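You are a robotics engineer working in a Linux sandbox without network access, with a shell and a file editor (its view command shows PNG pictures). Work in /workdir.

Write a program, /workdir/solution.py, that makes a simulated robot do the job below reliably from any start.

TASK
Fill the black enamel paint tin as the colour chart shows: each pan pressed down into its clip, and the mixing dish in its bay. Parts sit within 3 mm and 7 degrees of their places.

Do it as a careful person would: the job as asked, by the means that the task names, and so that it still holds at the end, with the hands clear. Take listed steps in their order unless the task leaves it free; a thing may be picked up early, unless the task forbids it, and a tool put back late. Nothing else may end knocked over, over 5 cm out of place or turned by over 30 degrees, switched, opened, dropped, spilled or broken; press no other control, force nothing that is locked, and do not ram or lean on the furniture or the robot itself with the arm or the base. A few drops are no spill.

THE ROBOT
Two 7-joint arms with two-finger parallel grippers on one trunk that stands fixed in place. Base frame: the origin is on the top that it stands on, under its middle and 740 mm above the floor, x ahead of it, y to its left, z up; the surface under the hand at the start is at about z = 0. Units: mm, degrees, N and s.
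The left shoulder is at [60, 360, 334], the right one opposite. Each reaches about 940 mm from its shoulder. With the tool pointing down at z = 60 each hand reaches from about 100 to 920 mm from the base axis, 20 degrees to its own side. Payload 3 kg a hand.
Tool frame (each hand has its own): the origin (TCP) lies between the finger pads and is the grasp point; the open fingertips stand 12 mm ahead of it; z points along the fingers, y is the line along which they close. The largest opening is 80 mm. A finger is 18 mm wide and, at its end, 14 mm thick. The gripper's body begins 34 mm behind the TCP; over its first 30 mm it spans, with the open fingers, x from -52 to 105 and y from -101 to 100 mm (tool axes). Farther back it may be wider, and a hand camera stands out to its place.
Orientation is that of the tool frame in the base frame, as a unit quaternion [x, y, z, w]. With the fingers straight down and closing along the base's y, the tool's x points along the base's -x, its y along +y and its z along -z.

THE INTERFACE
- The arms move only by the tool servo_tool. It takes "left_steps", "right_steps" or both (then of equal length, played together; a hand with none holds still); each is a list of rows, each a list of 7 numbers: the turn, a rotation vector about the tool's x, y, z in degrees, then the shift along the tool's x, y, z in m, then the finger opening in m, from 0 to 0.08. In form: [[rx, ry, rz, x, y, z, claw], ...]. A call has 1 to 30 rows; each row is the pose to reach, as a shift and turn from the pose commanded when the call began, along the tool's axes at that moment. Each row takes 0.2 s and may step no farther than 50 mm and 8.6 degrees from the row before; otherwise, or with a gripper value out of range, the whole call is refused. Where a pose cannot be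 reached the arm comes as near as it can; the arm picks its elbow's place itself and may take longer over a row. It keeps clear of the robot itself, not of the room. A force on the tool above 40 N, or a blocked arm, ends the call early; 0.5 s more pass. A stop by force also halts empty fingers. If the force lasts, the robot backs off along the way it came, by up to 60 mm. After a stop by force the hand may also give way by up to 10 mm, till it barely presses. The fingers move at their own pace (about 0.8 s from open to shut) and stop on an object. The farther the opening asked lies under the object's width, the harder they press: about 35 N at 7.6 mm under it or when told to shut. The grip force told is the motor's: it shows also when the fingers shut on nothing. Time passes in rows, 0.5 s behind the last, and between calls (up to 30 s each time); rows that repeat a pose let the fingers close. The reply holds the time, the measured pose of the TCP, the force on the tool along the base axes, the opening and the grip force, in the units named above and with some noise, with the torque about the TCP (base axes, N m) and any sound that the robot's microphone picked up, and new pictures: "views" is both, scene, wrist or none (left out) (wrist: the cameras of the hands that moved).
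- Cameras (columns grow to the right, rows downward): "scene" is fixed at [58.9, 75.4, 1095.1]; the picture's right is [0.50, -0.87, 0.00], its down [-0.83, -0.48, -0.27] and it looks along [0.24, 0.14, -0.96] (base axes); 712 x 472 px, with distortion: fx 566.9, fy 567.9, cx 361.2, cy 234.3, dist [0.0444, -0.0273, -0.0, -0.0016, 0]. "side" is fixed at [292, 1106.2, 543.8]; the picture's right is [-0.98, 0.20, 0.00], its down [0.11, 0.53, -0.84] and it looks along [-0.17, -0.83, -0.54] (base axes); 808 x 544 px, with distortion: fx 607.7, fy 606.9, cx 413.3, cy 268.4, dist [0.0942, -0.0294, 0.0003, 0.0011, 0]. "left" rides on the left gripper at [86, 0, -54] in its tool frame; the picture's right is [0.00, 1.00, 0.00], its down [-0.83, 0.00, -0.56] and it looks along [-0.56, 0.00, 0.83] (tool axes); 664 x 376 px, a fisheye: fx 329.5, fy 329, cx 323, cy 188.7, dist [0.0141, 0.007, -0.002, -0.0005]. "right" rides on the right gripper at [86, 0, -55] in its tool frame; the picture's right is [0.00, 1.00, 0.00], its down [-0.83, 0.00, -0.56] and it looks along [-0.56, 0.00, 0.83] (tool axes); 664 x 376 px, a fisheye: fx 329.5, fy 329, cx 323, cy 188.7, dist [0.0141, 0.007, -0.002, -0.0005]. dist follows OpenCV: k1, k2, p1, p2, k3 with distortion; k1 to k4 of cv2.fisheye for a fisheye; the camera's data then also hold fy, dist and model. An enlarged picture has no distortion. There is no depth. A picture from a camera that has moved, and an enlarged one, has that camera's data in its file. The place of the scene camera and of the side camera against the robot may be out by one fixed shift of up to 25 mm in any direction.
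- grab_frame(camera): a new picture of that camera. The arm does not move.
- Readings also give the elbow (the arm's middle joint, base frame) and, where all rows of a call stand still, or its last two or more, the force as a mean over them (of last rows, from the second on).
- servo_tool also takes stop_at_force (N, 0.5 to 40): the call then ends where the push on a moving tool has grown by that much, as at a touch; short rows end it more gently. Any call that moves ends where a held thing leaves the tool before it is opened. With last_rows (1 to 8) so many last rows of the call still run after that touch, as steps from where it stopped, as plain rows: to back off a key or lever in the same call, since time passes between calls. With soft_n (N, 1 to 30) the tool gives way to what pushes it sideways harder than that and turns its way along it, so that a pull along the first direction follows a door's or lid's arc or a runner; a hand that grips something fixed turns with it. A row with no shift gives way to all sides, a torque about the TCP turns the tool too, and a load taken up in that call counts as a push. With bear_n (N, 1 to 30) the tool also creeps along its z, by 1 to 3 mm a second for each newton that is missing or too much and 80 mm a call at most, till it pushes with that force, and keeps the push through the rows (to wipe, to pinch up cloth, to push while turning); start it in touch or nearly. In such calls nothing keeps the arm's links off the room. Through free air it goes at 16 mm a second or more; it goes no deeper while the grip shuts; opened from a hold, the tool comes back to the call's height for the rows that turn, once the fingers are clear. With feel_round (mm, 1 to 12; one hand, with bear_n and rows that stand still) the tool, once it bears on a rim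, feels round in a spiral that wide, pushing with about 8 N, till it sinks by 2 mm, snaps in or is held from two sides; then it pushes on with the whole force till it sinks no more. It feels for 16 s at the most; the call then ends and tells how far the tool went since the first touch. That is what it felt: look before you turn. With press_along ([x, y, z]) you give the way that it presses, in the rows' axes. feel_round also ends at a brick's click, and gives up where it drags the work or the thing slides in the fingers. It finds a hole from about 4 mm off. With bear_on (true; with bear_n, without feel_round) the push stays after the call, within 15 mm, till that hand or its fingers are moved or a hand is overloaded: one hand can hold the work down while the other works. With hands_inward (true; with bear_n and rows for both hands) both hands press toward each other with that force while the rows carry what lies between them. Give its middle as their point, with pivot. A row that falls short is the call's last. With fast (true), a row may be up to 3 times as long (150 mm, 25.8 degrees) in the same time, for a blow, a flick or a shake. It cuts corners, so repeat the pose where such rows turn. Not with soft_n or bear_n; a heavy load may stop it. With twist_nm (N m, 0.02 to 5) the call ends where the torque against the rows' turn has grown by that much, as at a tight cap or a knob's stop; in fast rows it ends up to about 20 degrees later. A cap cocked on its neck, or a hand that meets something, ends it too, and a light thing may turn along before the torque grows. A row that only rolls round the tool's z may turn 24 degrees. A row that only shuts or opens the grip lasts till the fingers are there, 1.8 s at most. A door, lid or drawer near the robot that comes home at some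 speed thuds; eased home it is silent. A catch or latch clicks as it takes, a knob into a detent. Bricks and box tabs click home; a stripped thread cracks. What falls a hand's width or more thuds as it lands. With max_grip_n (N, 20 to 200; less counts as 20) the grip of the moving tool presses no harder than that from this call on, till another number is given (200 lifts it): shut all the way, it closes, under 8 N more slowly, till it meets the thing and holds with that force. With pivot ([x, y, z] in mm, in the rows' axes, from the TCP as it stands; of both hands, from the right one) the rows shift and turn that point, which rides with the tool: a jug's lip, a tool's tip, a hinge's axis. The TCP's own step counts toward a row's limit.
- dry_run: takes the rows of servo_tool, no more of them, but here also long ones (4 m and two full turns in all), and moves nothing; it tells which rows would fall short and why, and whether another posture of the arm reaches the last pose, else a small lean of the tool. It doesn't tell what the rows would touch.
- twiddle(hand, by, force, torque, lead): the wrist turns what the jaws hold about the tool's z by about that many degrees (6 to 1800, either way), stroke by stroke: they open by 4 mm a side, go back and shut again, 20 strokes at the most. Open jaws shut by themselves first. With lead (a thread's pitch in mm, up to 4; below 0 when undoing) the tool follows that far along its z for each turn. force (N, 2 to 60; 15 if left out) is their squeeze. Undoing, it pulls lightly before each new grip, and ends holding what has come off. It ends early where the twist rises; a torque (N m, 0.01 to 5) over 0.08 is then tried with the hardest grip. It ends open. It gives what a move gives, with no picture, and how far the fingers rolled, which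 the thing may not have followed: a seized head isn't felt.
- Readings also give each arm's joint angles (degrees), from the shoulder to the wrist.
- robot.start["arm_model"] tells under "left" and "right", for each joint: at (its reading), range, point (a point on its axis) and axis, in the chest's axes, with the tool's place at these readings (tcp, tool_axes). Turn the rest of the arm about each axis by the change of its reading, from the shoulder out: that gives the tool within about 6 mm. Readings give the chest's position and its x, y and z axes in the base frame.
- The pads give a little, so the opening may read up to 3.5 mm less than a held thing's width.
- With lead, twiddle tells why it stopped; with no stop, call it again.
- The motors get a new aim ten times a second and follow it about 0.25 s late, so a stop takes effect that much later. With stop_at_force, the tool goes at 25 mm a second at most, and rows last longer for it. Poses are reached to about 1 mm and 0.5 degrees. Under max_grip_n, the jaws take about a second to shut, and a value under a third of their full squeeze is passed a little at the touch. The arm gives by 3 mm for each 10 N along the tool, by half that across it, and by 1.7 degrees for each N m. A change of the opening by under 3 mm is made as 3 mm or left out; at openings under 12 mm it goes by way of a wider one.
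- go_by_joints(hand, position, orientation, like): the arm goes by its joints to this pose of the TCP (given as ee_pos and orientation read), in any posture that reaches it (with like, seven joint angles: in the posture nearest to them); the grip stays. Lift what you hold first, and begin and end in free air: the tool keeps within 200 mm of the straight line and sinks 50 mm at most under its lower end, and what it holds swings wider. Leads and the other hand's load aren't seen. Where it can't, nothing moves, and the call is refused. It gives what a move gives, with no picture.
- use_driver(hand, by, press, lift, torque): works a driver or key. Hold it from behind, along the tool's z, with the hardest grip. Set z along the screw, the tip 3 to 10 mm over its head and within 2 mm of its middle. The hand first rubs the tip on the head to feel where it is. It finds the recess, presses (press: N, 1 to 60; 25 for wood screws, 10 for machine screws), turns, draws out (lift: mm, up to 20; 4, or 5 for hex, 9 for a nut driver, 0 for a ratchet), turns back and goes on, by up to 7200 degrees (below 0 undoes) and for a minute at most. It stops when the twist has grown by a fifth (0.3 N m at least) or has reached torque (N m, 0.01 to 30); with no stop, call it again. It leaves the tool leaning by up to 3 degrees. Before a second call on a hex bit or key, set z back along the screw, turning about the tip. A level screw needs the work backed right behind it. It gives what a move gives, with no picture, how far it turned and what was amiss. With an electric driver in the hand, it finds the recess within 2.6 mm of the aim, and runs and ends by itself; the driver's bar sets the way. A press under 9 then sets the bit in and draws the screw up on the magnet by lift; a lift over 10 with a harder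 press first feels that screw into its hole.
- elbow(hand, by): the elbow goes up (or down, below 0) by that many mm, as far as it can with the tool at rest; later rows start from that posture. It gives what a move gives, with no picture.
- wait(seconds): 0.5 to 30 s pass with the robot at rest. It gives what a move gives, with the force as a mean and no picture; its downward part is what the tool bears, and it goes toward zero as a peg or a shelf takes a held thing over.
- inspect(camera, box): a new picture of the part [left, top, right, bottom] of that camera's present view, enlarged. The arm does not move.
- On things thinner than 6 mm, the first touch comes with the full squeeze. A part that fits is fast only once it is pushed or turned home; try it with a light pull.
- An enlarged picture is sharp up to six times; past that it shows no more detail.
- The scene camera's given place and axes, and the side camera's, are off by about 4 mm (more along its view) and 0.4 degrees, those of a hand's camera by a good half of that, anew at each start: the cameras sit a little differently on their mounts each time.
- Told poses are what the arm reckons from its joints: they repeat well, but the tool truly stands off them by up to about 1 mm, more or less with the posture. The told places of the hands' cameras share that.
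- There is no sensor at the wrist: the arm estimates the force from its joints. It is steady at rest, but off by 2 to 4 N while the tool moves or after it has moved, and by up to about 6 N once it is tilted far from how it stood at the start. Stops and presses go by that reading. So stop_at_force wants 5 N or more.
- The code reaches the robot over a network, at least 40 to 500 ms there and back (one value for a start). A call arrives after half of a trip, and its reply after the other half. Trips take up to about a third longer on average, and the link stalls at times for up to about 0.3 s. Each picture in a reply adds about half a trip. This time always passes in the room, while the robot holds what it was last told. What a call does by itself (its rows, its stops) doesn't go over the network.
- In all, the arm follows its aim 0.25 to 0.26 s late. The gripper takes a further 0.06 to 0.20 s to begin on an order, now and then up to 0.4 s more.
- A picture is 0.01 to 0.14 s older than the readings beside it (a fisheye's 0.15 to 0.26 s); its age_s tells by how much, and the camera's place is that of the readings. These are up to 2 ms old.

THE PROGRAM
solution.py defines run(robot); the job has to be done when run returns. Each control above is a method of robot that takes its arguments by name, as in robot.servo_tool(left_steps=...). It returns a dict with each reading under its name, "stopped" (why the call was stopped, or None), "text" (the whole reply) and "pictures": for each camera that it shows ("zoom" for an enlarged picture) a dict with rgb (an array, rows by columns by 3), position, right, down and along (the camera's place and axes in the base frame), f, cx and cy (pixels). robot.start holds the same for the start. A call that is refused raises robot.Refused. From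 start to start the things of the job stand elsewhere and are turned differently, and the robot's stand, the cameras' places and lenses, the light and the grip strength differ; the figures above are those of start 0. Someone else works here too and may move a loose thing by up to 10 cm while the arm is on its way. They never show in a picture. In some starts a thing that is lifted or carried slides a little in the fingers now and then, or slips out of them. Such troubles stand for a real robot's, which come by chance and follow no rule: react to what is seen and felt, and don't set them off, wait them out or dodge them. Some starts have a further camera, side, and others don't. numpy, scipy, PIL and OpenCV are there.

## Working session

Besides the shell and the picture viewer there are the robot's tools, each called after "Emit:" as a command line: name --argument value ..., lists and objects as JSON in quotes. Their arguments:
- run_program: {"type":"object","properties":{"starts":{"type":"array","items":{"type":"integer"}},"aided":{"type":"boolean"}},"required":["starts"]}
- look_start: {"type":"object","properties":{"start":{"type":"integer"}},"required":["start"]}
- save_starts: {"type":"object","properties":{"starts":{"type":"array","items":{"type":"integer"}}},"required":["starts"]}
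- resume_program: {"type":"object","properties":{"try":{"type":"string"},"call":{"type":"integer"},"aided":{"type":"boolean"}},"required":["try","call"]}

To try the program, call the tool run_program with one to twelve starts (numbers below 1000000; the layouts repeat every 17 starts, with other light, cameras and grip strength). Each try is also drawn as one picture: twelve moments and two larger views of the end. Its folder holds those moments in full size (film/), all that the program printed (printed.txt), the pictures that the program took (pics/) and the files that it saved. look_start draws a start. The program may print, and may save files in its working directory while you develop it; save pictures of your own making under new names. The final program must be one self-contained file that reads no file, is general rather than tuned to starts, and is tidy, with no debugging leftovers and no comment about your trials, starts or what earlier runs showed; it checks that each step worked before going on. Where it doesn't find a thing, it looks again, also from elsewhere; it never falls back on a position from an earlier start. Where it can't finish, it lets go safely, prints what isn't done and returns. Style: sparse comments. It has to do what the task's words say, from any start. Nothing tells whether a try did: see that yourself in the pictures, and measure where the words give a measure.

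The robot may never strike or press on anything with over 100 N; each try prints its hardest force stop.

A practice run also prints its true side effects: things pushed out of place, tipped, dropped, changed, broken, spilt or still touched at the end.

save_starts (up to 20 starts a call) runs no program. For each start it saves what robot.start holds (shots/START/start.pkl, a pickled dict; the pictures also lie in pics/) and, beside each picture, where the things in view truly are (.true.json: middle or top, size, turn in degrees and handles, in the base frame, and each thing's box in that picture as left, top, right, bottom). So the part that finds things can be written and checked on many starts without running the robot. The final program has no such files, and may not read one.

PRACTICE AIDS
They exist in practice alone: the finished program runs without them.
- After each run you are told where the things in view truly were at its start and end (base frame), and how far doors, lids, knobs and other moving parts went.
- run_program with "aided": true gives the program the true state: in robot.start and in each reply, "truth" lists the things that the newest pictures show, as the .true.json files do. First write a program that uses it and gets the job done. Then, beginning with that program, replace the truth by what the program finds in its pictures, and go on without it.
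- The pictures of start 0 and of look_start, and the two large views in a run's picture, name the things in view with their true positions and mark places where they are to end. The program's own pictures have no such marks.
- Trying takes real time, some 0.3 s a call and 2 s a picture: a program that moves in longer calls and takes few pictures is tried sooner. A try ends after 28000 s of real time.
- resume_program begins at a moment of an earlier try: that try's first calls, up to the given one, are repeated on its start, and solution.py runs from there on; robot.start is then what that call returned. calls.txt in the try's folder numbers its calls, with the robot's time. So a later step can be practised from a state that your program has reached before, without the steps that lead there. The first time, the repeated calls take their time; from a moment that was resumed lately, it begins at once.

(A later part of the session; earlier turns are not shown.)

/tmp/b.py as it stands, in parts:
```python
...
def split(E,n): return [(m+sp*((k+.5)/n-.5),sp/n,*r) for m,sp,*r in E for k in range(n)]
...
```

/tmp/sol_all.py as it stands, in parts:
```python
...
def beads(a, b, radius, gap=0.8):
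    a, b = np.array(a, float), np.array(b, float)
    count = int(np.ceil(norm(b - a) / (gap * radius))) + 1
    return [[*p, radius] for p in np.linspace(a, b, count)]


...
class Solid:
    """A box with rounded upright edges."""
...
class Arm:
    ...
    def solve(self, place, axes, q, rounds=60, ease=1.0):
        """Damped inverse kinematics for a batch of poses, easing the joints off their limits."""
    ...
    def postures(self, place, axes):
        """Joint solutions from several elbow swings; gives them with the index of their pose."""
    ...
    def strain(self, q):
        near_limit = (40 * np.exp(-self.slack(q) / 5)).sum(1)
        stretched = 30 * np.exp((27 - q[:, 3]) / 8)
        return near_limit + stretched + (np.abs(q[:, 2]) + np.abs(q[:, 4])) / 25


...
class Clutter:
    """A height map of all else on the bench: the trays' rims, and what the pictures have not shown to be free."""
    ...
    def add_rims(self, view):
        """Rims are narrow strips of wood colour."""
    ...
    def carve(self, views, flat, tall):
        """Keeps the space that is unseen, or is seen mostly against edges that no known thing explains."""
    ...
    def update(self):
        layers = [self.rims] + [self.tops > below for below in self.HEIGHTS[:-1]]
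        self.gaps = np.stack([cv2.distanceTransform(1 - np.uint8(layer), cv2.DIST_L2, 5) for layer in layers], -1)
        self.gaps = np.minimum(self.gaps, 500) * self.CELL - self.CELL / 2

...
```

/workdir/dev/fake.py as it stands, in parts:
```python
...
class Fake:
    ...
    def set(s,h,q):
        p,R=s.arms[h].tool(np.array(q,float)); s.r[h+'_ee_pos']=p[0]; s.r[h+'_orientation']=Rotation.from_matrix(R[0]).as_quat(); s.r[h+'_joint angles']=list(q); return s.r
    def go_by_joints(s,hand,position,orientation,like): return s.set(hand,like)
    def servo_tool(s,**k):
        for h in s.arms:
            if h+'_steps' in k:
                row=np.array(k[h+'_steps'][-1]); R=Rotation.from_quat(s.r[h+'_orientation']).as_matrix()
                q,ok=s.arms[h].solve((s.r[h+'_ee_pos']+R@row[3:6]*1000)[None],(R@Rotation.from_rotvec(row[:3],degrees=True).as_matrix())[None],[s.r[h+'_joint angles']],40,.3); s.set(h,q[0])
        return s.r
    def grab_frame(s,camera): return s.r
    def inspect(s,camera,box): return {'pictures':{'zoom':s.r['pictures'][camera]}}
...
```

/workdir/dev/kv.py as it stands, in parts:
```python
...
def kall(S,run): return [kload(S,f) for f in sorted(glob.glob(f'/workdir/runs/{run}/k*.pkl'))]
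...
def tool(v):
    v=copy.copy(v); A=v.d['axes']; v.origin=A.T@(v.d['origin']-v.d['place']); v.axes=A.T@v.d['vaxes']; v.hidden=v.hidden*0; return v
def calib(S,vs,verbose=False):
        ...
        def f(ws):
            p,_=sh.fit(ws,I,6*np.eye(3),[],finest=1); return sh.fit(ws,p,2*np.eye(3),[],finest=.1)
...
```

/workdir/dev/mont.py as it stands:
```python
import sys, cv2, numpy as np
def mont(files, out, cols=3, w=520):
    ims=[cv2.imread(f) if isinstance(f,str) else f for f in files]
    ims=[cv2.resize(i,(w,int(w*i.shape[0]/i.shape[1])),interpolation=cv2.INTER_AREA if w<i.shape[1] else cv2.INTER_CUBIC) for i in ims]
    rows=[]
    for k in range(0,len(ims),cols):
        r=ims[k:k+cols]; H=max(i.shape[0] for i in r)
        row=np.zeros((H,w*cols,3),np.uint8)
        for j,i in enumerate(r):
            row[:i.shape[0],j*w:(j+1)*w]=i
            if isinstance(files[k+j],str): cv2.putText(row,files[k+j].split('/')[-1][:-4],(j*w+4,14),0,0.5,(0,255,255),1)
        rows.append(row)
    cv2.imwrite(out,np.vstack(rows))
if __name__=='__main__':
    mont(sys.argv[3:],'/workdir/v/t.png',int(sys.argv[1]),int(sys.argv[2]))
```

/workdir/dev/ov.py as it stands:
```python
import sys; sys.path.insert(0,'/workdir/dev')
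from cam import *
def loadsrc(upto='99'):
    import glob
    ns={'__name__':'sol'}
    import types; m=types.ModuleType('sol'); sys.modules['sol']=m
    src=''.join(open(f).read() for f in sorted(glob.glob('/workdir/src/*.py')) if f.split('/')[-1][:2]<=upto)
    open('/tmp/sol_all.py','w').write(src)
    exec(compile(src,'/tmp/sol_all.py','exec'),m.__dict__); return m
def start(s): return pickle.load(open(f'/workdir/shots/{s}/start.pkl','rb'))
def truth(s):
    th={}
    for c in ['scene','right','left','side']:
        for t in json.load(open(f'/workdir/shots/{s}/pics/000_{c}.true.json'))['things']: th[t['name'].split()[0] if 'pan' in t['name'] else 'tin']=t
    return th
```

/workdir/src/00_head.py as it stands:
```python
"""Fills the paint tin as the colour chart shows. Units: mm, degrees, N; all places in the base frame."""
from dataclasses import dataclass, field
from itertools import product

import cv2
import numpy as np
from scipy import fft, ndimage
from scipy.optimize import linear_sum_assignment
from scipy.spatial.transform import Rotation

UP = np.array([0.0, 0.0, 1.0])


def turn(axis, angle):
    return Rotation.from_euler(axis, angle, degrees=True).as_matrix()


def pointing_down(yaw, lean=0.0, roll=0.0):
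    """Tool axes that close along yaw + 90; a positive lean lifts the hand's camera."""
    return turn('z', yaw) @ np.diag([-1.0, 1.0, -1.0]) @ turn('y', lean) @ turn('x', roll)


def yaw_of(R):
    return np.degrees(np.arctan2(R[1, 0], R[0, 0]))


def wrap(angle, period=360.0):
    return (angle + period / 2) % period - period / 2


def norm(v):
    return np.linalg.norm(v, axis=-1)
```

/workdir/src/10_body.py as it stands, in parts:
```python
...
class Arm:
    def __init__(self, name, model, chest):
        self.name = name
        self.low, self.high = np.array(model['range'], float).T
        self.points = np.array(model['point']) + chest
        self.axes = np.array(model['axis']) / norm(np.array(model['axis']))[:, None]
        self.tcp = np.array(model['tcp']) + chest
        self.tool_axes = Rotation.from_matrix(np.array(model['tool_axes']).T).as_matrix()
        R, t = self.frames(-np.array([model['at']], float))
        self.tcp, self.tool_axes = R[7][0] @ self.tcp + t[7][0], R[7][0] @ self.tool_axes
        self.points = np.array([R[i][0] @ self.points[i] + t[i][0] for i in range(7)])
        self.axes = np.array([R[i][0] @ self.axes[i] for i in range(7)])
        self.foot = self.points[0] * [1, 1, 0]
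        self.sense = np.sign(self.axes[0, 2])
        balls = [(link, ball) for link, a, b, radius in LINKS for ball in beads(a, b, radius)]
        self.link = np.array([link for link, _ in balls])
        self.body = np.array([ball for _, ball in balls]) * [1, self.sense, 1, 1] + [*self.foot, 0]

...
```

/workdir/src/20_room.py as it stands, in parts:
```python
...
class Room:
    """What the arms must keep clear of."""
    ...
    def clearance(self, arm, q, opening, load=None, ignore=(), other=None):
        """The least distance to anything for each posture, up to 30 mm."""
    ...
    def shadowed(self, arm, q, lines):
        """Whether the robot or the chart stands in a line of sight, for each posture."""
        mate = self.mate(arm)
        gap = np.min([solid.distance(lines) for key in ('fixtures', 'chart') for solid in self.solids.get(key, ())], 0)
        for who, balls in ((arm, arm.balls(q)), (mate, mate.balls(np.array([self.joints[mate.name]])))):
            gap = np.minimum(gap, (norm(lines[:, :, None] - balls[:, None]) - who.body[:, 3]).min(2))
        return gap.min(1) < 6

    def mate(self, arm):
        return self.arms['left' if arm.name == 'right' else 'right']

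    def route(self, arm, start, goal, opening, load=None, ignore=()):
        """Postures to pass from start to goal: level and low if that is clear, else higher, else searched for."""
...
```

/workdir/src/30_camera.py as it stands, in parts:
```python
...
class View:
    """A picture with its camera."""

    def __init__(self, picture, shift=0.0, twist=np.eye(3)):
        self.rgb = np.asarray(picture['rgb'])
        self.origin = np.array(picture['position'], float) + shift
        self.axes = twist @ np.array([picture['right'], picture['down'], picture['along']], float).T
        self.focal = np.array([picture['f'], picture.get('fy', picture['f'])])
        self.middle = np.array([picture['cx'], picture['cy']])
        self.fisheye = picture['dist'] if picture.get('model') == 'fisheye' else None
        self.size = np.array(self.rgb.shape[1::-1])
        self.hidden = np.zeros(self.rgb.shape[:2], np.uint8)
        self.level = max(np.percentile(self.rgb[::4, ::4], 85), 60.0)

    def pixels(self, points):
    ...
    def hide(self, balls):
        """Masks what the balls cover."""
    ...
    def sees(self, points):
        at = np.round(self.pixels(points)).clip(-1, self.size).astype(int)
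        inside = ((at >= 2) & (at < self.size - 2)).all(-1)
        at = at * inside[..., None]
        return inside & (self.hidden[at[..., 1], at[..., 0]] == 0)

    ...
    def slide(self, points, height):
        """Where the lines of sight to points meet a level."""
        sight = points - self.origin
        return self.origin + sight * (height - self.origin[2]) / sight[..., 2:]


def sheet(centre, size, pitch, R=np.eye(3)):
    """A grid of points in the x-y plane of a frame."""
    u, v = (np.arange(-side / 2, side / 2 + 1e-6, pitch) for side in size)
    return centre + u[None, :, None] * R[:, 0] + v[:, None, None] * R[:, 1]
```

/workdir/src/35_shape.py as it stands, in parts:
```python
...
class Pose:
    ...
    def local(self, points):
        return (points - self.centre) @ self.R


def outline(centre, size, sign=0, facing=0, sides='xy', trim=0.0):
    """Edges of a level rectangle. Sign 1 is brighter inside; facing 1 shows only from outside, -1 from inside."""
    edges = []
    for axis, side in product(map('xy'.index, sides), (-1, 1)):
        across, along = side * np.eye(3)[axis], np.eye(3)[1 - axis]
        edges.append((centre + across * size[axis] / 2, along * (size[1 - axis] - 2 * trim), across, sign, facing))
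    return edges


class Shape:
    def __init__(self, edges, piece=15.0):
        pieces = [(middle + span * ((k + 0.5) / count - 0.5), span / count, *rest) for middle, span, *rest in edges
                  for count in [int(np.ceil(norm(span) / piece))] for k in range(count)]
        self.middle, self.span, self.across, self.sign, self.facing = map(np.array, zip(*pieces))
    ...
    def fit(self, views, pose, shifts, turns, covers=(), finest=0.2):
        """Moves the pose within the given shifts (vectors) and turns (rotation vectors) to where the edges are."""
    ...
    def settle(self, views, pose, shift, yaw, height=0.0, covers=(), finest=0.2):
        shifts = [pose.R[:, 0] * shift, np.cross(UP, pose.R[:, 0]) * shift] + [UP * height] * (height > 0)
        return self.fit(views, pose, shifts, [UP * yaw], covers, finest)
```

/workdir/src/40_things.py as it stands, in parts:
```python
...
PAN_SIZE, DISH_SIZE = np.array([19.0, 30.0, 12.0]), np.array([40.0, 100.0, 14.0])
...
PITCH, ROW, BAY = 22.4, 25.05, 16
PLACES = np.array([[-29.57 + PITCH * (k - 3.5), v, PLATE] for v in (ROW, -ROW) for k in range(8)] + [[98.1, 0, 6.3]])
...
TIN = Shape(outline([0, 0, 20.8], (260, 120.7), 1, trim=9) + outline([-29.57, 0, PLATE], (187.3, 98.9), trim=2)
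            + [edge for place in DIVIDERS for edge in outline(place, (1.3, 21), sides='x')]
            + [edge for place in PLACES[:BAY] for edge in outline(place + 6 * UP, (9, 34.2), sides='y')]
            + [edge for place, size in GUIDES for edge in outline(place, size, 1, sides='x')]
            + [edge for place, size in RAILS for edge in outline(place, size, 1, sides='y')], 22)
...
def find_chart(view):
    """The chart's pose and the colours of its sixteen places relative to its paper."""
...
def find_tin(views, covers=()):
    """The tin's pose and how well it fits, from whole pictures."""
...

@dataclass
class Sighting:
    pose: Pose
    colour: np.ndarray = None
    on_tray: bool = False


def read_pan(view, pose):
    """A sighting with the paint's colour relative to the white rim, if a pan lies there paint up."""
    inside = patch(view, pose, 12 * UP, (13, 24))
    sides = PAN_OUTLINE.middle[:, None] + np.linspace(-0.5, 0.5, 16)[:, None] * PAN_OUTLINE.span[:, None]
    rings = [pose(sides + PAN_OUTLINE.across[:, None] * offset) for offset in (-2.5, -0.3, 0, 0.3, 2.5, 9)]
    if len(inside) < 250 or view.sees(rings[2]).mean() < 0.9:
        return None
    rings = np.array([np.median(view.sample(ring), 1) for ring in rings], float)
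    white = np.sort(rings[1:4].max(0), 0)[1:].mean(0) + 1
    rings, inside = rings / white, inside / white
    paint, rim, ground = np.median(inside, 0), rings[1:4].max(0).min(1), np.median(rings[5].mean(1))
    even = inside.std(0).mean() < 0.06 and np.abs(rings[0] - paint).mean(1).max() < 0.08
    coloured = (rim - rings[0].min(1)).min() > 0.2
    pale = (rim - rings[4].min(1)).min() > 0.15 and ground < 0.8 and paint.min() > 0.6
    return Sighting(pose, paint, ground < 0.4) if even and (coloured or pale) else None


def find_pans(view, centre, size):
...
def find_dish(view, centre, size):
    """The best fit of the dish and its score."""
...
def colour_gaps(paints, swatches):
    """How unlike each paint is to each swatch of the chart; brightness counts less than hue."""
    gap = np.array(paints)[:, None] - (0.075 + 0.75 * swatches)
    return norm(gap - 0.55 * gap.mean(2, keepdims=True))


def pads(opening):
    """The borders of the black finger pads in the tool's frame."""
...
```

View /workdir/v/t.png

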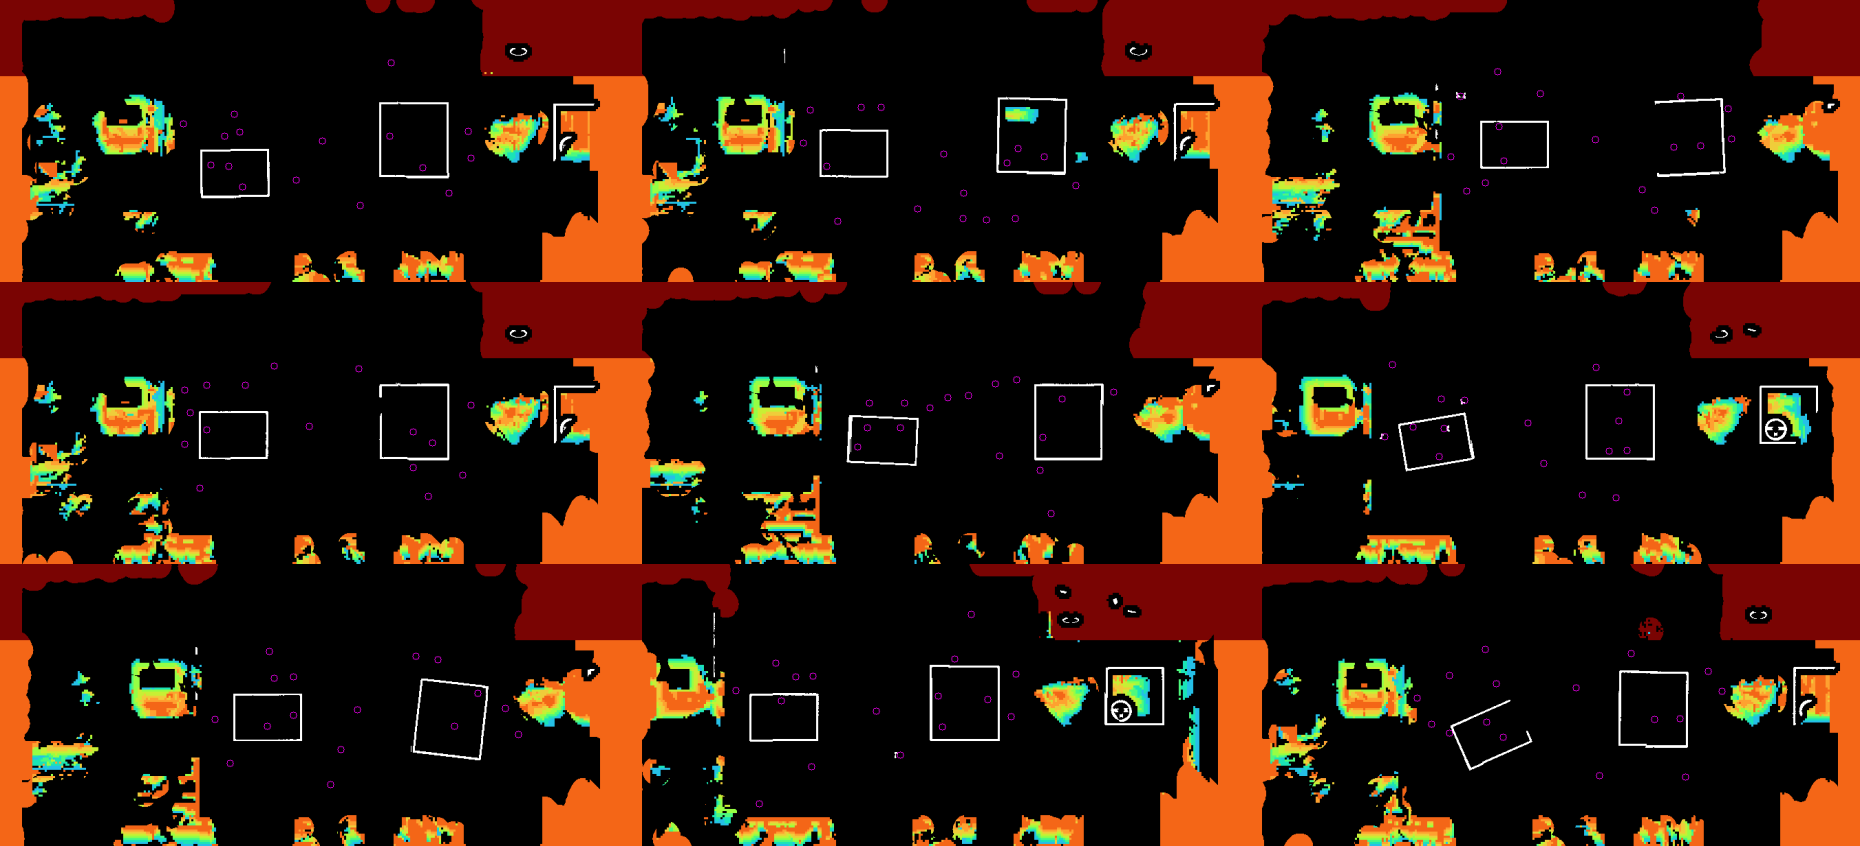

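```bash
cd /workdir; python3 - <<'E'
import re
def sub(f,a,b):
    p='/workdir/src/'+f; s=open(p).read(); assert a in s,(f,a[:40]); open(p,'w').write(s.replace(a,b))
sub('35_shape.py','''@dataclass
class Pose:''','''@dataclass(eq=False)
class Pose:''')
sub('35_shape.py','''        return (points - self.centre) @ self.R

''','''        return (points - self.centre) @ self.R

    def __matmul__(self, other):
        return Pose(self(other.centre), self.R @ other.R)

    def inverse(self):
        return Pose(self.local(np.zeros(3)), self.R.T)

    def moved(self, shift=0.0, spin=0.0):
        return Pose(self.centre + shift, self.R @ turn('z', spin))

    def solid(self, size, centre=(0, 0, 0), **options):
        """A box that stands on a point of this frame."""
        return Solid(self(np.add(centre, size[2] / 2 * UP)), size, self.R, **options)

''')
sub('40_things.py','''@dataclass
class Sighting:
    pose: Pose
    colour: np.ndarray = None
    on_tray: bool = False
''','''@dataclass(eq=False)
class Part:
    """A pan, or the dish if it has no colour."""
    pose: Pose
    colour: np.ndarray = None
    on_tray: bool = False
    blur: float = 0.0

    @property
    def size(self):
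        return DISH_SIZE if self.colour is None else PAN_SIZE

    def span(self, spin):
        """The width between the fingers; along its length the dish is held by its two cross walls."""
        return self.size[0] if spin % 180 else 34.7 if self.colour is None else self.size[1]
''')
sub('40_things.py','A sighting with the paint','The pan with its paint')
sub('40_things.py','return Sighting(pose, paint, ground < 0.4) if','return Part(pose, paint, ground < 0.4, blur_at(view, pose)) if')
sub('40_things.py','''def read_pan(view, pose):''','''def blur_at(view, pose):
    sight = view.origin - pose.centre
    return norm(sight) ** 3 / sight[2] ** 2


def read_pan(view, pose):''')
sub('20_room.py','''    def mate(self, arm):''','''    def robot_balls(self):
        balls = beads((0, 0, 30), (0, 0, 90), 52) + beads((-10, 0, 130), (-90, 0, 550), 30) + [[45, 0, 96, 32]]
        for name, arm in self.arms.items():
            balls += beads(arm.foot + 40 * UP, arm.foot + 100 * UP, 70)
            balls += np.c_[arm.balls(self.joints[name][None])[0], arm.body[:, 3] + 4].tolist()
        return np.array(balls)

    def mate(self, arm):''')
E
cat > src/60_hand.py <<'E'
# ---------------------------------------------------------------- driving a hand

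LENS = np.array([86.0, 0.0, -54.0])
PARK = np.array([0, -35, 0, 105, 0, 110, -45.0])


class Trouble(Exception):
    """A step did not work; the job looks again and goes on."""


class Hand:
    def __init__(self, robot, room, name):
        self.robot, self.room, self.name, self.arm = robot, room, name, room.arms[name]
        self.note(robot.start)
        self.aim, self.asked = self.tool, 80.0
        self.part = self.held = None
        self.camera = robot.start['pictures'].get(name) or robot.grab_frame(camera=name)['pictures'][name]
        view = View(self.camera)
        self.mount = self.tool.inverse() @ Pose(view.origin, view.axes)
        self.lens_shift = np.zeros(3)

    def note(self, reply):
        self.tool = Pose(np.array(reply[self.name + '_ee_pos'], float),
                         Rotation.from_quat(reply[self.name + '_orientation']).as_matrix())
        self.width = reply[self.name + '_gripper_width']
        self.joints = self.room.joints[self.name] = np.array(reply[self.name + '_joint angles'], float)
        log('   ', round(reply['time'], 1), self.name[0], self.tool.centre.round(2), 'w', self.width, 'F', reply[self.name + '_ft_force'], reply['stopped'] or '', reply.get('sound') or '')
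        return reply['stopped']

    def rows(self, goal, step):
        change = self.aim.inverse() @ goal
        twist = Rotation.from_matrix(change.R).as_rotvec(degrees=True)
        count = int(np.clip(np.ceil(max(norm(change.centre) / step, norm(twist) / 5)), 1, 27))
        return [np.r_[twist * k / count, change.centre * k / count / 1000, self.asked / 1000].tolist()
                for k in range(1, count + 1)]

    def reaches(self, goal):
        return 'fall short' not in self.robot.dry_run(**{self.name + '_steps': self.rows(goal, 15)})['text']

    def glide(self, goal, step=10.0, hold=0, **options):
        """A straight move; gives the reason where it was stopped."""
        rows = self.rows(goal, step)
        stopped = self.note(self.robot.servo_tool(**{self.name + '_steps': rows + rows[-1:] * hold}, **options))
        if stopped:
            way = goal.centre - self.aim.centre
            goal = goal.moved(way * ((self.tool.centre - goal.centre) @ way) / max(way @ way, 1e-6))
        self.aim = goal if norm(goal.centre - self.tool.centre) < 6 else self.tool
        return stopped

    def move(self, goal, step=10.0, **options):
        if stopped := self.glide(goal, step, **options):
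            raise Trouble(f'the {self.name} hand was stopped: {stopped}')

    def grip(self, opening):
        if abs(opening - self.asked) > 0.1 or abs(opening - self.width) > 1.5:
            self.asked = opening
            self.glide(self.aim)

    def holds(self):
        return self.part is not None and self.width > self.asked + 3

    def load(self):
        """Points on the underside of the held part."""
        if self.part is not None:
            points = self.held(sheet(np.zeros(3), self.part.size[:2], self.part.size[0] / 2).reshape(-1, 3))
            return np.c_[points, np.full(len(points), 2.0)]

    def travel(self, goal):
        """Goes to a posture by a clear way; tells whether it got there."""
        path = self.room.route(self.arm, self.joints, np.array(goal, float), self.width, self.load())
        for stop in path or ():
            hops = int(np.abs((stop - self.joints) * [1, 1, 1, 1, 0.7, 0.7, 0.3]).max() / 55) + 1
            for q in np.linspace(self.joints, stop, hops + 1)[1:]:
                (place,), (axes,) = self.arm.tool(q)
                try:
                    reply = self.robot.go_by_joints(hand=self.name, position=place.tolist(), like=q.tolist(),
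                                                    orientation=Rotation.from_matrix(axes).as_quat().tolist())
                except self.robot.Refused as refusal:
                    log('refused', self.name, q.round(), refusal)
                    return False
                stopped = self.note(reply)
                self.aim = self.tool if stopped else Pose(place, axes)
                if stopped:
                    raise Trouble(f'the {self.name} arm was stopped: {stopped}')
        if path is None: log('no route', self.name, self.joints.round(), np.round(goal))
        return path is not None

    def park(self):
        return np.abs(self.joints - PARK).max() < 8 or self.travel(PARK)

    def picture(self, points=None):
        """A picture of the hand's camera, enlarged to the given points if there are any."""
        if points is None:
            picture = self.robot.grab_frame(camera=self.name)['pictures'][self.name]
        else:
            whole, lens = View(self.camera), self.tool @ self.mount
            whole.origin, whole.axes = lens(lens.R.T @ self.tool.R @ self.lens_shift), lens.R
            at = whole.pixels(points).reshape(-1, 2)
            low = np.clip(at.min(0), 0, whole.size - 40)
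            box = np.r_[low, np.clip(at.max(0), low + 40, whole.size)]
            picture = self.robot.inspect(camera=self.name, box=[int(side) for side in box])['pictures']['zoom']
        view = View(picture, self.tool.R @ self.lens_shift)
        view.tool = self.tool
        finger = np.array([[x, y + self.width / 2, z] for x in (-5, 0, 5) for z in range(8, -36, -4)
                           for y in np.array([5, 8, 12]) + np.clip(-0.7 * (z + 5), 0, 12)], float)
        finger = self.tool(np.concatenate([finger, finger * [1, -1, 1]]))
        view.hide(np.concatenate([np.c_[finger, np.full(len(finger), 6)], self.room.robot_balls()]))
        keep(self, view, picture)
        return view

    def calibrate(self, views):
        """Finds where the camera truly sits from the finger pads in its pictures, and corrects them."""
        own = []
        for view in views:
            if view.fisheye is not None:
                own.append(copy(view))
                own[-1].origin, own[-1].axes = view.tool.local(view.origin), view.tool.R.T @ view.axes
                own[-1].hidden = 0 * view.hidden
        pose = Pose(np.zeros(3), np.eye(3))
        for spread, finest in ((6, 1), (2, 0.1)):
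            pose, _ = pads(self.width).fit(own, pose, spread * np.eye(3), [], finest=finest)
        self.lens_shift -= pose.centre
        log('lens', self.name, self.lens_shift.round(2))
        for view in views:
            view.origin = view.origin - view.tool.R @ pose.centre

    def face(self, spot, distances=(380, 440, 500), slants=(0, 12, 24, 36), yaws=range(0, 360, 30)):
        """Brings the camera to where it shows a spot; tells whether it got there."""
        options = list(product(distances, slants, yaws))
        distance, slant, _ = np.array(options, float).T
        axes = np.array([pointing_down(yaw, 24 - tilt) for _, tilt, yaw in options])
        sight = np.array([turn('z', yaw) @ turn('y', -tilt) @ -UP for _, tilt, yaw in options]) * distance[:, None]
        q, index = self.arm.postures(spot - sight - axes @ LENS, axes)
        cost = self.arm.strain(q) + (slant / 3 + distance / 30)[index] + np.abs(q - self.joints).max(1) / 30
        tries = 0
        for k in np.argsort(cost):
            line = spot - sight[index[k]] * np.linspace(0.07, 0.92, 20)[None, :, None]
            if (not self.room.shadowed(self.arm, q[[k]], line)[0]
                    and self.room.clearance(self.arm, q[[k]], self.width, self.load())[0] > 10):
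                if self.travel(q[k]):
                    return True
                if (tries := tries + 1) == 4:
                    break
        return False


E
cat > src/70_bench.py <<'E'
# ---------------------------------------------------------------- what lies where

SPOTS = {'right': [(490, 60), (490, -170), (400, -400), (230, -400), (290, -170), (90, -170), (100, 40), (80, 190),
                   (290, 60)],
         'left': [(80, 530), (80, 740), (290, 740), (490, 740), (490, 520), (290, 520), (290, 290), (490, 290)]}


class Bench:
    """Keeps track of the tin, the chart and the loose parts."""

    def __init__(self, robot):
        chest = np.array(robot.start['chest position'])
        self.room = Room({name: Arm(name, robot.start['arm_model'][name], chest) for name in SPOTS})
        self.hands = {name: Hand(robot, self.room, name) for name in SPOTS}
        self.hand = self.hands['right']
        self.clutter = Clutter()
        self.tin = self.chart = self.paints = None
        self.loose, self.filled, self.wholes = [], set(), []

    def use(self, hand):
        self.hand = hand
        if not self.hands[self.room.mate(hand.arm).name].park():
            raise Trouble('the idle arm could not make way')
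        return hand

    def place(self, index):
        return Pose(self.tin(PLACES[index]), self.tin.R)

    def refresh(self):
        """Tells the planner where the things are now."""
        solids = self.room.solids
        for key in [key for key in solids if isinstance(key, Part)]:
            del solids[key]
        solids.update({part: [part.pose.solid(part.size, margin=0.5)] for part in self.loose})
        if self.tin:
            solids['tin'] = [self.tin.solid((263, 124, 21.5), rounding=8)]
            solids['lid'] = [self.tin.solid((264, 125, 21.5), (0, 125, 0), rounding=8)]
        if self.chart:
            ridge = self.chart[0]([0, 297, 0])
            back = Pose(ridge, turn('z', yaw_of(self.chart[0].R)) @ turn('x', -59.5))
            solids['chart'] = [Solid(self.chart[0]([0, 148.5, 0]), (420, 297, 3), self.chart[0].R, margin=3),
                               Solid(back([0, 148.5, 0]), (420, 297, 3), back.R, margin=8)]

    def view_spot(self, hand, spot, size=320, **options):
        """A whole and an enlarged picture from above a spot."""
        spot = np.array([*spot[:2], 10.0])
        if not hand.face(spot, **options):
            log('no view', spot)
            return []
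        return [hand.picture(), hand.picture(sheet(spot, (size, size), size / 2, turn('z', yaw_of(hand.tool.R))))]

    def read_chart(self, hand, y):
        if hand.face(np.array([560, y, 120.0]), (430,), (40, 50), (-15, 0, 15)):
            found = find_chart(hand.picture())
            log('chart', found and (found[0].centre.round(), round(found[2], 2)))
            if found and (not self.chart or found[2] > self.chart[2]):
                self.chart = found

    def survey(self):
        """Looks over the whole bench with both hands, staying high above what is not yet known."""
        self.room.solids['unseen'] = [Solid((500, 0, 80), (1200, 3000, 160)), Solid((750, 0, 145), (500, 3000, 290))]
        for hand in self.hands.values():
            hand.glide(Pose(np.array([min(hand.aim.centre[0], 440), hand.aim.centre[1], 370]), hand.aim.R), 40)
        views = []
        for name, y in (('right', 30), ('left', 330)):
            hand = self.use(self.hands[name])
            own = [view for spot in SPOTS[name] for view in self.view_spot(hand, spot)]
            hand.calibrate(own)
            views += own
            self.read_chart(hand, y)
        for y in (180, 480, -120, 260, 100):
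            if not self.chart or self.chart[2] < 0.55:
                self.read_chart(self.use(self.hands['left' if y > 100 else 'right']), y)
        self.study(views)

    def study(self, views):
        self.wholes += [view for view in views if view.fisheye is not None]
        score, tin = find_tin([view for view in views if view.fisheye is not None])
        if score > 0.35:
            self.tin = TIN.settle(views, tin, 3, 1.5)[0]
            self.tin.centre[2] = 0
        log('tin', round(score, 2), tin and (self.tin.centre.round(1), round(yaw_of(self.tin.R), 1)))
        self.loose = []
        for view in views:
            if view.fisheye is None:
                self.clutter.add_rims(view)
                self.take_in(view, view.slide(view.origin + view.axes[:, 2], 10), 420)
        self.map_clutter()

    def map_clutter(self):
        self.refresh()
        if self.chart and self.tin:
            solids = self.room.solids
            solids.pop('unseen', None)
            flat = [solid for key in solids if key != 'chart' for solid in solids[key] if solid.half.max() < 200]
            self.clutter.carve(self.wholes, flat, solids['chart'])
            self.clutter.update()
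            self.room.clutter = self.clutter

    def take_in(self, view, spot, size, afresh=False):
        """Adds the parts that a picture shows; afresh, it also drops those that it should show and doesn't."""
        found = find_pans(view, spot, size)
        score, dish = find_dish(view, spot, size)
        if score > 0.62:
            found.append(Part(dish, blur=blur_at(view, dish)))
        found = [part for part in found if not any(self.is_at(part, index) for index in self.filled)]
        for old in self.loose[:]:
            same = [new for new in found if new.size is old.size and norm(new.pose.centre - old.pose.centre) < 14]
            if same and not afresh and old.blur < same[0].blur:
                found.remove(same[0])
            elif same or (afresh and np.abs(old.pose.centre - spot)[:2].max() < size / 2 - 20
                          and view.sees(sheet(old.pose(12 * UP), old.size[:2] + 12, 4, old.pose.R)).all()):
                self.loose.remove(old)
        self.loose += found
        self.refresh()

    def is_at(self, part, index):
        return (part.colour is None) == (index == BAY) and norm(self.place(index).local(part.pose.centre)[:2]) < 9

    def wanted(self):
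        """The loose parts by their places in the tin."""
        pans = [part for part in self.loose if part.colour is not None]
        empty = [index for index in range(BAY) if index not in self.filled]
        parts = {BAY: part for part in self.loose if part.colour is None and BAY not in self.filled}
        if pans and empty:
            gaps = colour_gaps([pan.colour for pan in pans], self.chart[1][empty]).clip(max=0.3) ** 2
            log('gaps', len(pans), np.sqrt(gaps[linear_sum_assignment(gaps)]).round(2))
            parts.update({empty[j]: pans[i] for i, j in zip(*linear_sum_assignment(gaps)) if gaps[i, j] < 0.2 ** 2})
        return dict(sorted(parts.items()))


E
sed -i 's/^from dataclasses import dataclass, field/from copy import copy\nfrom dataclasses import dataclass/' src/00_head.py
python3 - <<'E'
p='/workdir/src/30_camera.py'; s=open(p).read()
s=s.replace("picture, shift=0.0, twist=np.eye(3))","picture, shift=0.0)").replace("self.axes = twist @ np.array","self.axes = np.array")
open(p,'w').write(s)
E
cat > dev/hooks.py <<'E'
import pickle, time
np.set_printoptions(suppress=True, linewidth=200)
_count = [0]
def log(*a):
    with open('log.txt', 'a') as f: print(*a, file=f)
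def keep(hand, view, picture):
    _count[0] += 1
    pic = dict(picture); ok, pic['rgb'] = cv2.imencode('.png', np.ascontiguousarray(pic['rgb'][..., ::-1]))
    held = hand.held and (hand.held.centre, hand.held.R)
    pickle.dump(dict(pic=pic, hand=hand.name, place=hand.tool.centre, axes=hand.tool.R, width=hand.width, joints=dict(hand.room.joints),
                     origin=view.origin, vaxes=view.axes, hidden=np.packbits(view.hidden), held=held), open(f'k{_count[0]:03d}.pkl', 'wb'))
    log('picture', _count[0], hand.name, 'zoom' if view.fisheye is None else 'whole')
E
cat > dev/t_study.py <<'E'
import sys,time; sys.path.insert(0,'dev')
from kv import *
from fake import Fake
from multiprocessing import Pool
cv2.setNumThreads(1)
np.set_printoptions(suppress=True,linewidth=200)
S=loadsrc('70'); charts=pickle.load(open('/tmp/charts.pkl','rb'))
ORDER='lemon orange scarlet rose violet cobalt sky teal lime forest ochre sienna maroon grey black white dish'.split()
def job(s):
    out=[]; S.log=lambda *a: out.append(' '.join(map(str,a))) if a[0].strip() else None
    vs=kall(S,f'009_start{s}'); th=truth(s); calib(S,vs); t=time.time()
    B=S.Bench(Fake(S,s))
    for v in vs: B.room.joints=v.d['joints']; v.hide(B.room.robot_balls())
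    c=charts[s]; B.chart=(S.Pose(*c[:2]),c[2],1)
    B.study(vs[:-1]); w=B.wanted()
    err={ORDER[k]:(p.pose.centre+6*S.UP-th[ORDER[k]]['centre']).round() .tolist() for k,p in w.items() if ORDER[k] in th}
    print(s,round(time.time()-t),out,len(w),'dish',[p.pose.centre.round() for p in B.loose if p.colour is None],{k:e for k,e in err.items() if S.norm(np.array(e))>3.5},flush=True)
    pickle.dump(dict(tin=B.tin,chart=B.chart,loose=B.loose,rims=B.clutter.rims,tops=B.clutter.tops),open(f'/tmp/bench{s}.pkl','wb'))
with Pool(2) as P: R=P.map(job,eval(sys.argv[1]) if len(sys.argv)>1 else (0,1,2,3,6,7,9,11,14,16))
E
python3 -c "
import pickle; c=pickle.load(open('/tmp/charts.pkl','rb')); print([getattr(x,'shape',x) for x in c[0]])"; time python3 dev/t_study.py
```

```text
[(3,), (3, 3), (16, 3)]
2 41 ['tin 0.66 (array([272.4, 157.9,   0. ]), np.float64(-88.8))', 'gaps 16 [0.11 0.08 0.03 0.05 0.09 0.03 0.08 0.03 0.04 0.09 0.03 0.06 0.04 0.03 0.05 0.04]'] 16 dish [] {}
0 41 ['tin 0.67 (array([300.7, 264.6,   0. ]), np.float64(-97.5))', 'gaps 16 [0.07 0.04 0.08 0.01 0.1  0.03 0.02 0.05 0.02 0.04 0.04 0.05 0.05 0.02 0.04 0.02]'] 17 dish [array([373., -24.,   4.])] {}
3 36 ['tin 0.63 (array([314.1,  66.2,   0. ]), np.float64(-167.7))', 'gaps 16 [0.04 0.04 0.04 0.04 0.02 0.01 0.02 0.03 0.02 0.02 0.03 0.02 0.04 0.04 0.02 0.02]'] 17 dish [array([ 383., -203.,    6.])] {}
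1 37 ['tin 0.7 (array([308.8, 163.4,   0. ]), np.float64(-87.5))', 'gaps 16 [0.09 0.11 0.11 0.04 0.02 0.04 0.06 0.03 0.02 0.04 0.03 0.01 0.03 0.04 0.03 0.03]'] 17 dish [array([ 376., -103.,    4.])] {}
6 37 ['tin 0.57 (array([298.7, 200.4,   0. ]), np.float64(165.1))', 'gaps 16 [0.02 0.09 0.02 0.06 0.05 0.03 0.03 0.03 0.01 0.02 0.03 0.04 0.02 0.03 0.05 0.05]'] 17 dish [array([355., -39.,   5.])] {}
9 37 ['tin 0.68 (array([307.9, 262.7,   0. ]), np.float64(-90.6))', 'gaps 16 [0.02 0.1  0.09 0.08 0.09 0.12 0.07 0.04 0.06 0.02 0.05 0.04 0.02 0.06 0.02 0.04]'] 17 dish [array([ 254., -186.,    2.])] {}
7 36 ['tin 0.64 (array([213. ,  -2.2,   0. ]), np.float64(9.5))', 'gaps 16 [0.02 0.03 0.04 0.06 0.04 0.04 0.02 0.03 0.03 0.04 0.03 0.09 0.07 0.05 0.03 0.04]'] 17 dish [array([ 273., -385.,    1.])] {}
11 37 ['tin 0.62 (array([293.2,  60.9,   0. ]), np.float64(-92.0))', 'gaps 15 [0.03 0.03 0.04 0.03 0.03 0.02 0.01 0.04 0.04 0.01 0.02 0.01 0.01 0.03 0.01]'] 16 dish [array([ 316., -200.,    5.])] {'scarlet': [-4.0, -2.0, 0.0], 'violet': [-4.0, -1.0, 0.0], 'cobalt': [-1.0, -4.0, 0.0], 'sky': [-5.0, -1.0, 0.0], 'forest': [3.0, -2.0, -0.0]}
14 27 ['tin 0.64 (array([291.5, 358.5,   0. ]), np.float64(-77.6))', 'gaps 16 [0.03 0.03 0.05 0.04 0.05 0.03 0.03 0.03 0.07 0.05 0.03 0.02 0.04 0.06 0.04 0.01]'] 17 dish [array([377.,  97.,   5.])] {'sienna': [-3.0, 2.0, 0.0]}
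16 26 ['tin 0.58 (array([360.4, 124.3,   0. ]), np.float64(-2.7))', 'gaps 16 [0.03 0.06 0.02 0.05 0.04 0.05 0.03 0.03 0.03 0.02 0.01 0.02 0.01 0.04 0.04 0.06]'] 17 dish [array([ 361., -102.,    5.])] {}
real	3m28.127s
user	6m10.294s
sys	0m8.247s
```

```bash
cd /workdir; cat > src/80_plan.py <<'E'
# ---------------------------------------------------------------- choosing grasps

DEPTH = 5.2
PAD = np.array([[x, 0, z] for x in np.arange(-9, 9.1, 0.5) for z in np.arange(-7, 12.1, 0.5) if abs(x) + z <= 18.2])
LENGTHWISE, ANY_WAY = (0, 180), (0, 90, 180, 270)
EASY, LEANING = (0, 10), (0, 10, -10, 20, -20, 30, 40, 50)


@dataclass(frozen=True)
class Grasp:
    """Spin 0 and 180 close along the part's length; the shift is across the fingers."""
    spin: float
    lean: float
    shift: float = 0.0

    def tool(self, pose, height, depth=DEPTH):
        yaw = yaw_of(pose.R) + self.spin
        R = pointing_down(yaw, self.lean)
        pad = PAD @ R.T
        low = pad[:, 2].min()
        middle = pad[pad[:, 2] <= low + max(depth, 0.3)].mean(0) * [1, 1, 0]
        return Pose(pose.centre - middle + (height - depth - low) * UP + turn('z', yaw)[:, 0] * self.shift, R)

    def cost(self):
        return (abs(self.lean) / 14) ** 2 + abs(self.shift)


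def grasps(spins, leans, shifts=(0,)):
    return [Grasp(*option) for option in product(spins, leans, shifts)]


def hover(tool):
    return tool.moved(12 * UP - 30 * tool.R[:, 2])


@dataclass
class Reach:
    cost: float
    choice: int
    posture: np.ndarray


class Planner:
    def __init__(self, bench):
        self.bench, self.room = bench, bench.room
        self.failures = []

    def gaps(self, hand, tools, q, opening, ignore):
        """Follows the poses from the given postures; gives the new ones and their clearance."""
        near, ok = hand.arm.solve(np.array([t.centre for t in tools]), np.array([t.R for t in tools]), q, 25, 0.3)
        gap = self.room.clearance(hand.arm, near, opening, ignore=ignore, other=PARK)
        return near, np.where(ok & (np.abs(near - q).max(1) < 35), gap, -1)

    def reaches(self, hand, tools, opening, ignore):
        """The postures from which the hand can come down to each pose, best first."""
        q, index = hand.arm.postures([tool.centre for tool in tools], [tool.R for tool in tools])
        if not len(q):
            return []
        gap, strain = self.room.clearance(hand.arm, q, opening, ignore=ignore, other=PARK), hand.arm.strain(q)
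        for raised in (lambda tool: tool.moved(12 * UP), hover):
            q, index, gap, strain = (values[gap > 0] for values in (q, index, gap, strain))
            if not len(q):
                return []
            q, higher = self.gaps(hand, [raised(tools[k]) for k in index], q, opening, ignore)
            gap = np.minimum(gap, higher)
        cost = np.maximum(strain, hand.arm.strain(q)) + 14 * np.exp(-gap / 2) + np.abs(q - hand.joints).max(1) / 60
        return [Reach(cost[k], index[k], q[k]) for k in np.argsort(cost) if gap[k] > 0]

    def picks(self, hand, part, options, pose=None):
        pose, found = pose or part.pose, []
        for across in {grasp.spin % 180 for grasp in options}:
            some = [grasp for grasp in options if grasp.spin % 180 == across]
            tools = [grasp.tool(pose, part.size[2]) for grasp in some]
            for reach in self.reaches(hand, tools, part.span(across) + 4, (part,)):
                tool = tools[reach.choice]
                failed = sum(name == hand.name and norm(tool.centre - old.centre) < 10
                             and norm((tool.R - old.R).ravel()) < 0.4 for name, old in self.failures)
                found.append(Reach(reach.cost + some[reach.choice].cost() + 15 * failed, some[reach.choice], reach.posture))
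        return sorted(found, key=lambda reach: reach.cost)

    def direct(self, hand, part, index, options, pose=None):
        """Picks after which the same grasp can put the part in its place."""
        picks = self.picks(hand, part, options, pose)
        ways = list({Grasp(spin, pick.choice.lean, pick.choice.shift) for pick in picks for spin in LENGTHWISE})
        tools = [way.tool(self.bench.place(index), part.size[2]) for way in ways]
        ends = {}
        for reach in self.reaches(hand, tools, part.span(0) + 5, ('tin',))[::-1] if ways else ():
            ends[ways[reach.choice].lean, ways[reach.choice].shift] = reach.cost
        return sorted((Reach(pick.cost + ends[key], pick.choice, pick.posture) for pick in picks
                       if (key := (pick.choice.lean, pick.choice.shift)) in ends), key=lambda reach: reach.cost)

    def free(self, part, centres):
        """How far each place on the bench is from everything but the part itself."""
        points = centres * [1, 1, 0] + 6 * UP
        gaps = [solid.distance(points) for key, solids in self.room.solids.items() if key is not part
                for solid in solids]
        return np.min(gaps + [self.bench.clutter.distance(points)], 0)

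    def landings(self, part, near):
        """Open places amid the work to put a part down, the nearest first."""
        spots = sheet(np.array([300, 150, 0.0]), (360, 800), 20).reshape(-1, 3)
        spots = spots[self.bench.is_inside(spots) & (self.free(part, spots) > norm(part.size[:2]) / 2 + 22)]
        while len(spots):
            spot = spots[np.argmin(norm(spots - near) - 2 * self.free(part, spots).clip(max=70))]
            spots = spots[norm(spots - spot) > 70]
            yield spot

    def staged(self, hand, part, index, grasp):
        """A pose to put the part down in with this grasp, from which it can go straight to its place."""
        for spot in islice(self.landings(part, (part.pose.centre + self.bench.place(index).centre) / 2), 10):
            poses = [Pose(spot, turn('z', yaw)) for yaw in range(0, 360, 45)]
            tools = [grasp.tool(pose, part.size[2]) for pose in poses]
            good = [reach.choice for reach in self.reaches(hand, tools, part.span(grasp.spin) + 5, (part,))
                    if reach.cost < 25]
            for choice, taker in product(list(dict.fromkeys(good))[:2], self.bench.hands.values()):
                if any(reach.cost < 60 for reach in self.direct(taker, part, index, grasps(LENGTHWISE, LEANING), poses[choice])):
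                    return poses[choice]
        return None

    def pulled(self, part):
        """A nearby pose to slide the part to, where it can be grasped."""
        edge = sheet(np.zeros(3), part.size[:2], part.size[0] / 4).reshape(-1, 3)
        now = self.free(part, part.pose(edge)).min()
        for distance in (12, 24, 40, 60, 90):
            poses = []
            for way in (turn('z', yaw)[:, 0] * distance for yaw in range(0, 360, 20)):
                gaps = self.free(part, part.pose(edge) + np.linspace(0.1, 1, 10)[:, None, None] * way).min(1)
                if gaps.min() > min(now - 0.5, 3) and self.bench.is_inside(part.pose.centre + way, 5):
                    poses.append((gaps[-1], part.pose.moved(way)))
            for (_, pose), hand in product(sorted(poses, key=lambda p: -p[0])[:4], self.bench.hands.values()):
                if any(pick.cost < 25 for pick in self.picks(hand, part, grasps(ANY_WAY, LEANING), pose)):
                    return pose
        return None


E
sed -i 's/^from itertools import product/from itertools import islice, product/' src/00_head.py
python3 - <<'E'
p='/workdir/src/70_bench.py'; s=open(p).read()
s=s.replace("""        self.map_clutter()

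    def map_clutter""","""        seen = [part.pose.centre for part in self.loose] + [self.tin(PLACES[0]), self.tin(PLACES[BAY])] * bool(self.tin)
        self.area += seen
        self.map_clutter()

    def is_inside(self, spots, margin=0.0):
        \"\"\"Whether places lie amid the things seen, and so on the bench.\"\"\"
        sides = ConvexHull(np.array(self.area)[:, :2], qhull_options='QJ').equations
        return (spots[..., :2] @ sides[:, :2].T + sides[:, 2]).max(-1) < margin

    def map_clutter""").replace("self.loose, self.filled, self.wholes = [], set(), []","self.loose, self.filled, self.wholes, self.area = [], set(), [], []")
open(p,'w').write(s)
p='/workdir/src/00_head.py'; s=open(p).read()
s=s.replace("from scipy.spatial.transform","from scipy.spatial import ConvexHull\nfrom scipy.spatial.transform"); open(p,'w').write(s)
E
cat > dev/t_plan.py <<'E'
import sys,time; sys.path.insert(0,'dev')
from kv import *
from fake import Fake
from multiprocessing import Pool
cv2.setNumThreads(1)
np.set_printoptions(suppress=True,linewidth=200)
S=loadsrc('80')
ORDER='lemon orange scarlet rose violet cobalt sky teal lime forest ochre sienna maroon grey black white dish'.split()
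def bench(s):
    S.log=lambda *a:None
    B=S.Bench(Fake(S,s)); d=pickle.load(open(f'/tmp/bench{s}.pkl','rb'))
    B.tin,B.chart,B.loose=d['tin'],d['chart'],d['loose']; B.clutter.rims,B.clutter.tops=d['rims'],d['tops']; B.clutter.update(); B.room.clutter=B.clutter; B.refresh()
    B.area=[p.pose.centre for p in B.loose]
    return B
def job(s):
    B=bench(s); P=S.Planner(B); t=time.time(); out=[]
    for k,p in B.wanted().items():
        def best(f):
            r=[(x[0].cost,h.name,x[0].choice) for h in B.hands.values() if (x:=f(h))]
            return min(r,key=lambda a:a[0]) if r else None
        def fm(b): return f'{b[1][0]}{b[0]:.0f}/{b[2].spin},{b[2].lean},{b[2].shift}'
        b=best(lambda h:P.direct(h,p,k,S.grasps(S.LENGTHWISE,S.EASY)))
        if b and b[0]<25: continue
        b=best(lambda h:P.direct(h,p,k,S.grasps(S.LENGTHWISE,S.LEANING,(0,-3,3))))
        if b and b[0]<45: out.append(f'{ORDER[k]}:{fm(b)}'); continue
        c=best(lambda h:P.picks(h,p,S.grasps(S.ANY_WAY,S.LEANING,(0,-4,4))))
        txt=f'{ORDER[k]}{p.pose.centre[:2].round()}:{b and fm(b)}'
        if c:
            st=P.staged(B.hands[c[1]],p,k,c[2]); txt+=f' STAGE {fm(c)}->{st and st.centre[:2]}'
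        if not c or c[0]>25:
            pl=P.pulled(p); txt+=f' PULL {pl and (pl.centre-p.pose.centre)[:2].round()}'
        out.append(txt)
    print(s,round(time.time()-t),'; '.join(out),flush=True)
if __name__=='__main__':
  with Pool(2) as P: R=P.map(job,eval(sys.argv[1]) if len(sys.argv)>1 else (0,1,2,3,6,7,9,11,14,16),1)
E
time python3 dev/t_plan.py
```

```text
1 11 lemon:l28/180,50,0; orange:r17/0,-20,-3; cobalt[ 258. -268.]:None STAGE l3/270,-10,0->[280. -90.]; teal[358. 569.]:None STAGE l14/270,40,0->[340. 350.]; lime:r12/0,-20,0; ochre:r10/0,-20,0; maroon[122.  52.]:None STAGE r7/90,-20,0->[180. 110.]; white:l16/180,40,0
0 11 lemon:l34/0,30,3; orange:l21/0,40,0; rose:l22/0,30,0; sky[447.  97.]:None PULL [  2. -12.]; teal:l28/0,20,0; lime:l25/180,50,0; ochre[259. 679.]:l46/180,50,0 STAGE l36/180,50,0->[280. 530.] PULL [-9. -8.]; maroon:r21/0,40,0; grey:l21/0,40,0; black[ 268. -196.]:None STAGE l5/270,-20,0->[280.  10.]
2 11 lemon:l32/0,50,3; orange[ 76. 467.]:None PULL [38. 14.]; rose:l25/0,30,0; violet[ 84. 103.]:None STAGE r5/270,20,0->[160. 170.]; forest[79. 35.]:None STAGE r14/270,40,0->[160. 170.]; ochre:r16/180,30,0; grey:l30/180,50,3; black:l16/180,40,0; white[ 256. -254.]:None STAGE l2/270,0,0->[ 140. -110.]
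3 12 lemon:l29/0,50,3; scarlet[ 314. -329.]:None STAGE l8/90,0,4->[ 140. -170.]; violet:r13/0,10,3; cobalt:r22/0,40,-3; lime[165. 444.]:None PULL [23.  8.]; forest[ 294. -162.]:None STAGE l2/270,0,0->[ 320. -170.]; ochre:l34/180,50,0; maroon:r14/0,40,0; grey:r11/0,-20,0; white[  87. -239.]:None PULL [9. 8.]
6 8 lemon:l12/180,20,0; rose:l18/0,-20,0; cobalt[ 361. -270.]:None STAGE l4/270,-20,0->[ 340. -110.]; teal:l26/0,-10,0; lime:l26/180,0,0; black:l22/180,30,3; white[ 443. -124.]:None STAGE r8/270,-10,4->[460. 130.]
7 9 lemon:r13/180,30,0; orange:r14/0,-20,0; sky:l12/180,-20,0; forest[ 399. -334.]:None STAGE l3/90,0,0->[ 280. -210.]; maroon[ 170. -118.]:None STAGE l2/90,0,0->[ 140. -150.]; dish:l16/180,-20,-3
9 6 lemon:l22/0,40,0; orange[268. 679.]:None STAGE l10/270,-10,0->[460. 550.]; sky:r24/0,40,0; sienna:l31/180,40,0
14 8 lemon:r32/180,40,-3; teal[351. 763.]:None STAGE l14/90,-20,-4->[480. 190.]; lime:l24/0,50,0; grey[ 21. 696.]:None PULL [23. -8.]; white:r23/0,50,0
11 11 lemon[137. 433.]:l50/180,50,3 STAGE l47/180,50,4->[160. 290.] PULL [ 31. -26.]; sky[ 295. -368.]:None PULL [-12.  21.]; lime[268. 477.]:None STAGE l18/270,-10,0->[280. 370.]; sienna:l30/180,30,3; maroon[ 450. -108.]:None STAGE r3/270,0,0->[160.  10.]
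16 9 lemon[216. 338.]:l53/0,40,3 STAGE r6/90,-10,0->[160. 190.]; orange[329. 586.]:None STAGE l19/270,50,0->[340. 430.]; violet[ 409. -260.]:None STAGE l2/90,0,0->[300. -50.]; cobalt[ 350. -299.]:None PULL [-2. 12.]; sienna:l22/0,-10,-3; maroon:r11/180,-20,0; grey:l25/180,20,-3
real	0m52.490s
user	1m30.897s
sys	0m2.411s
```

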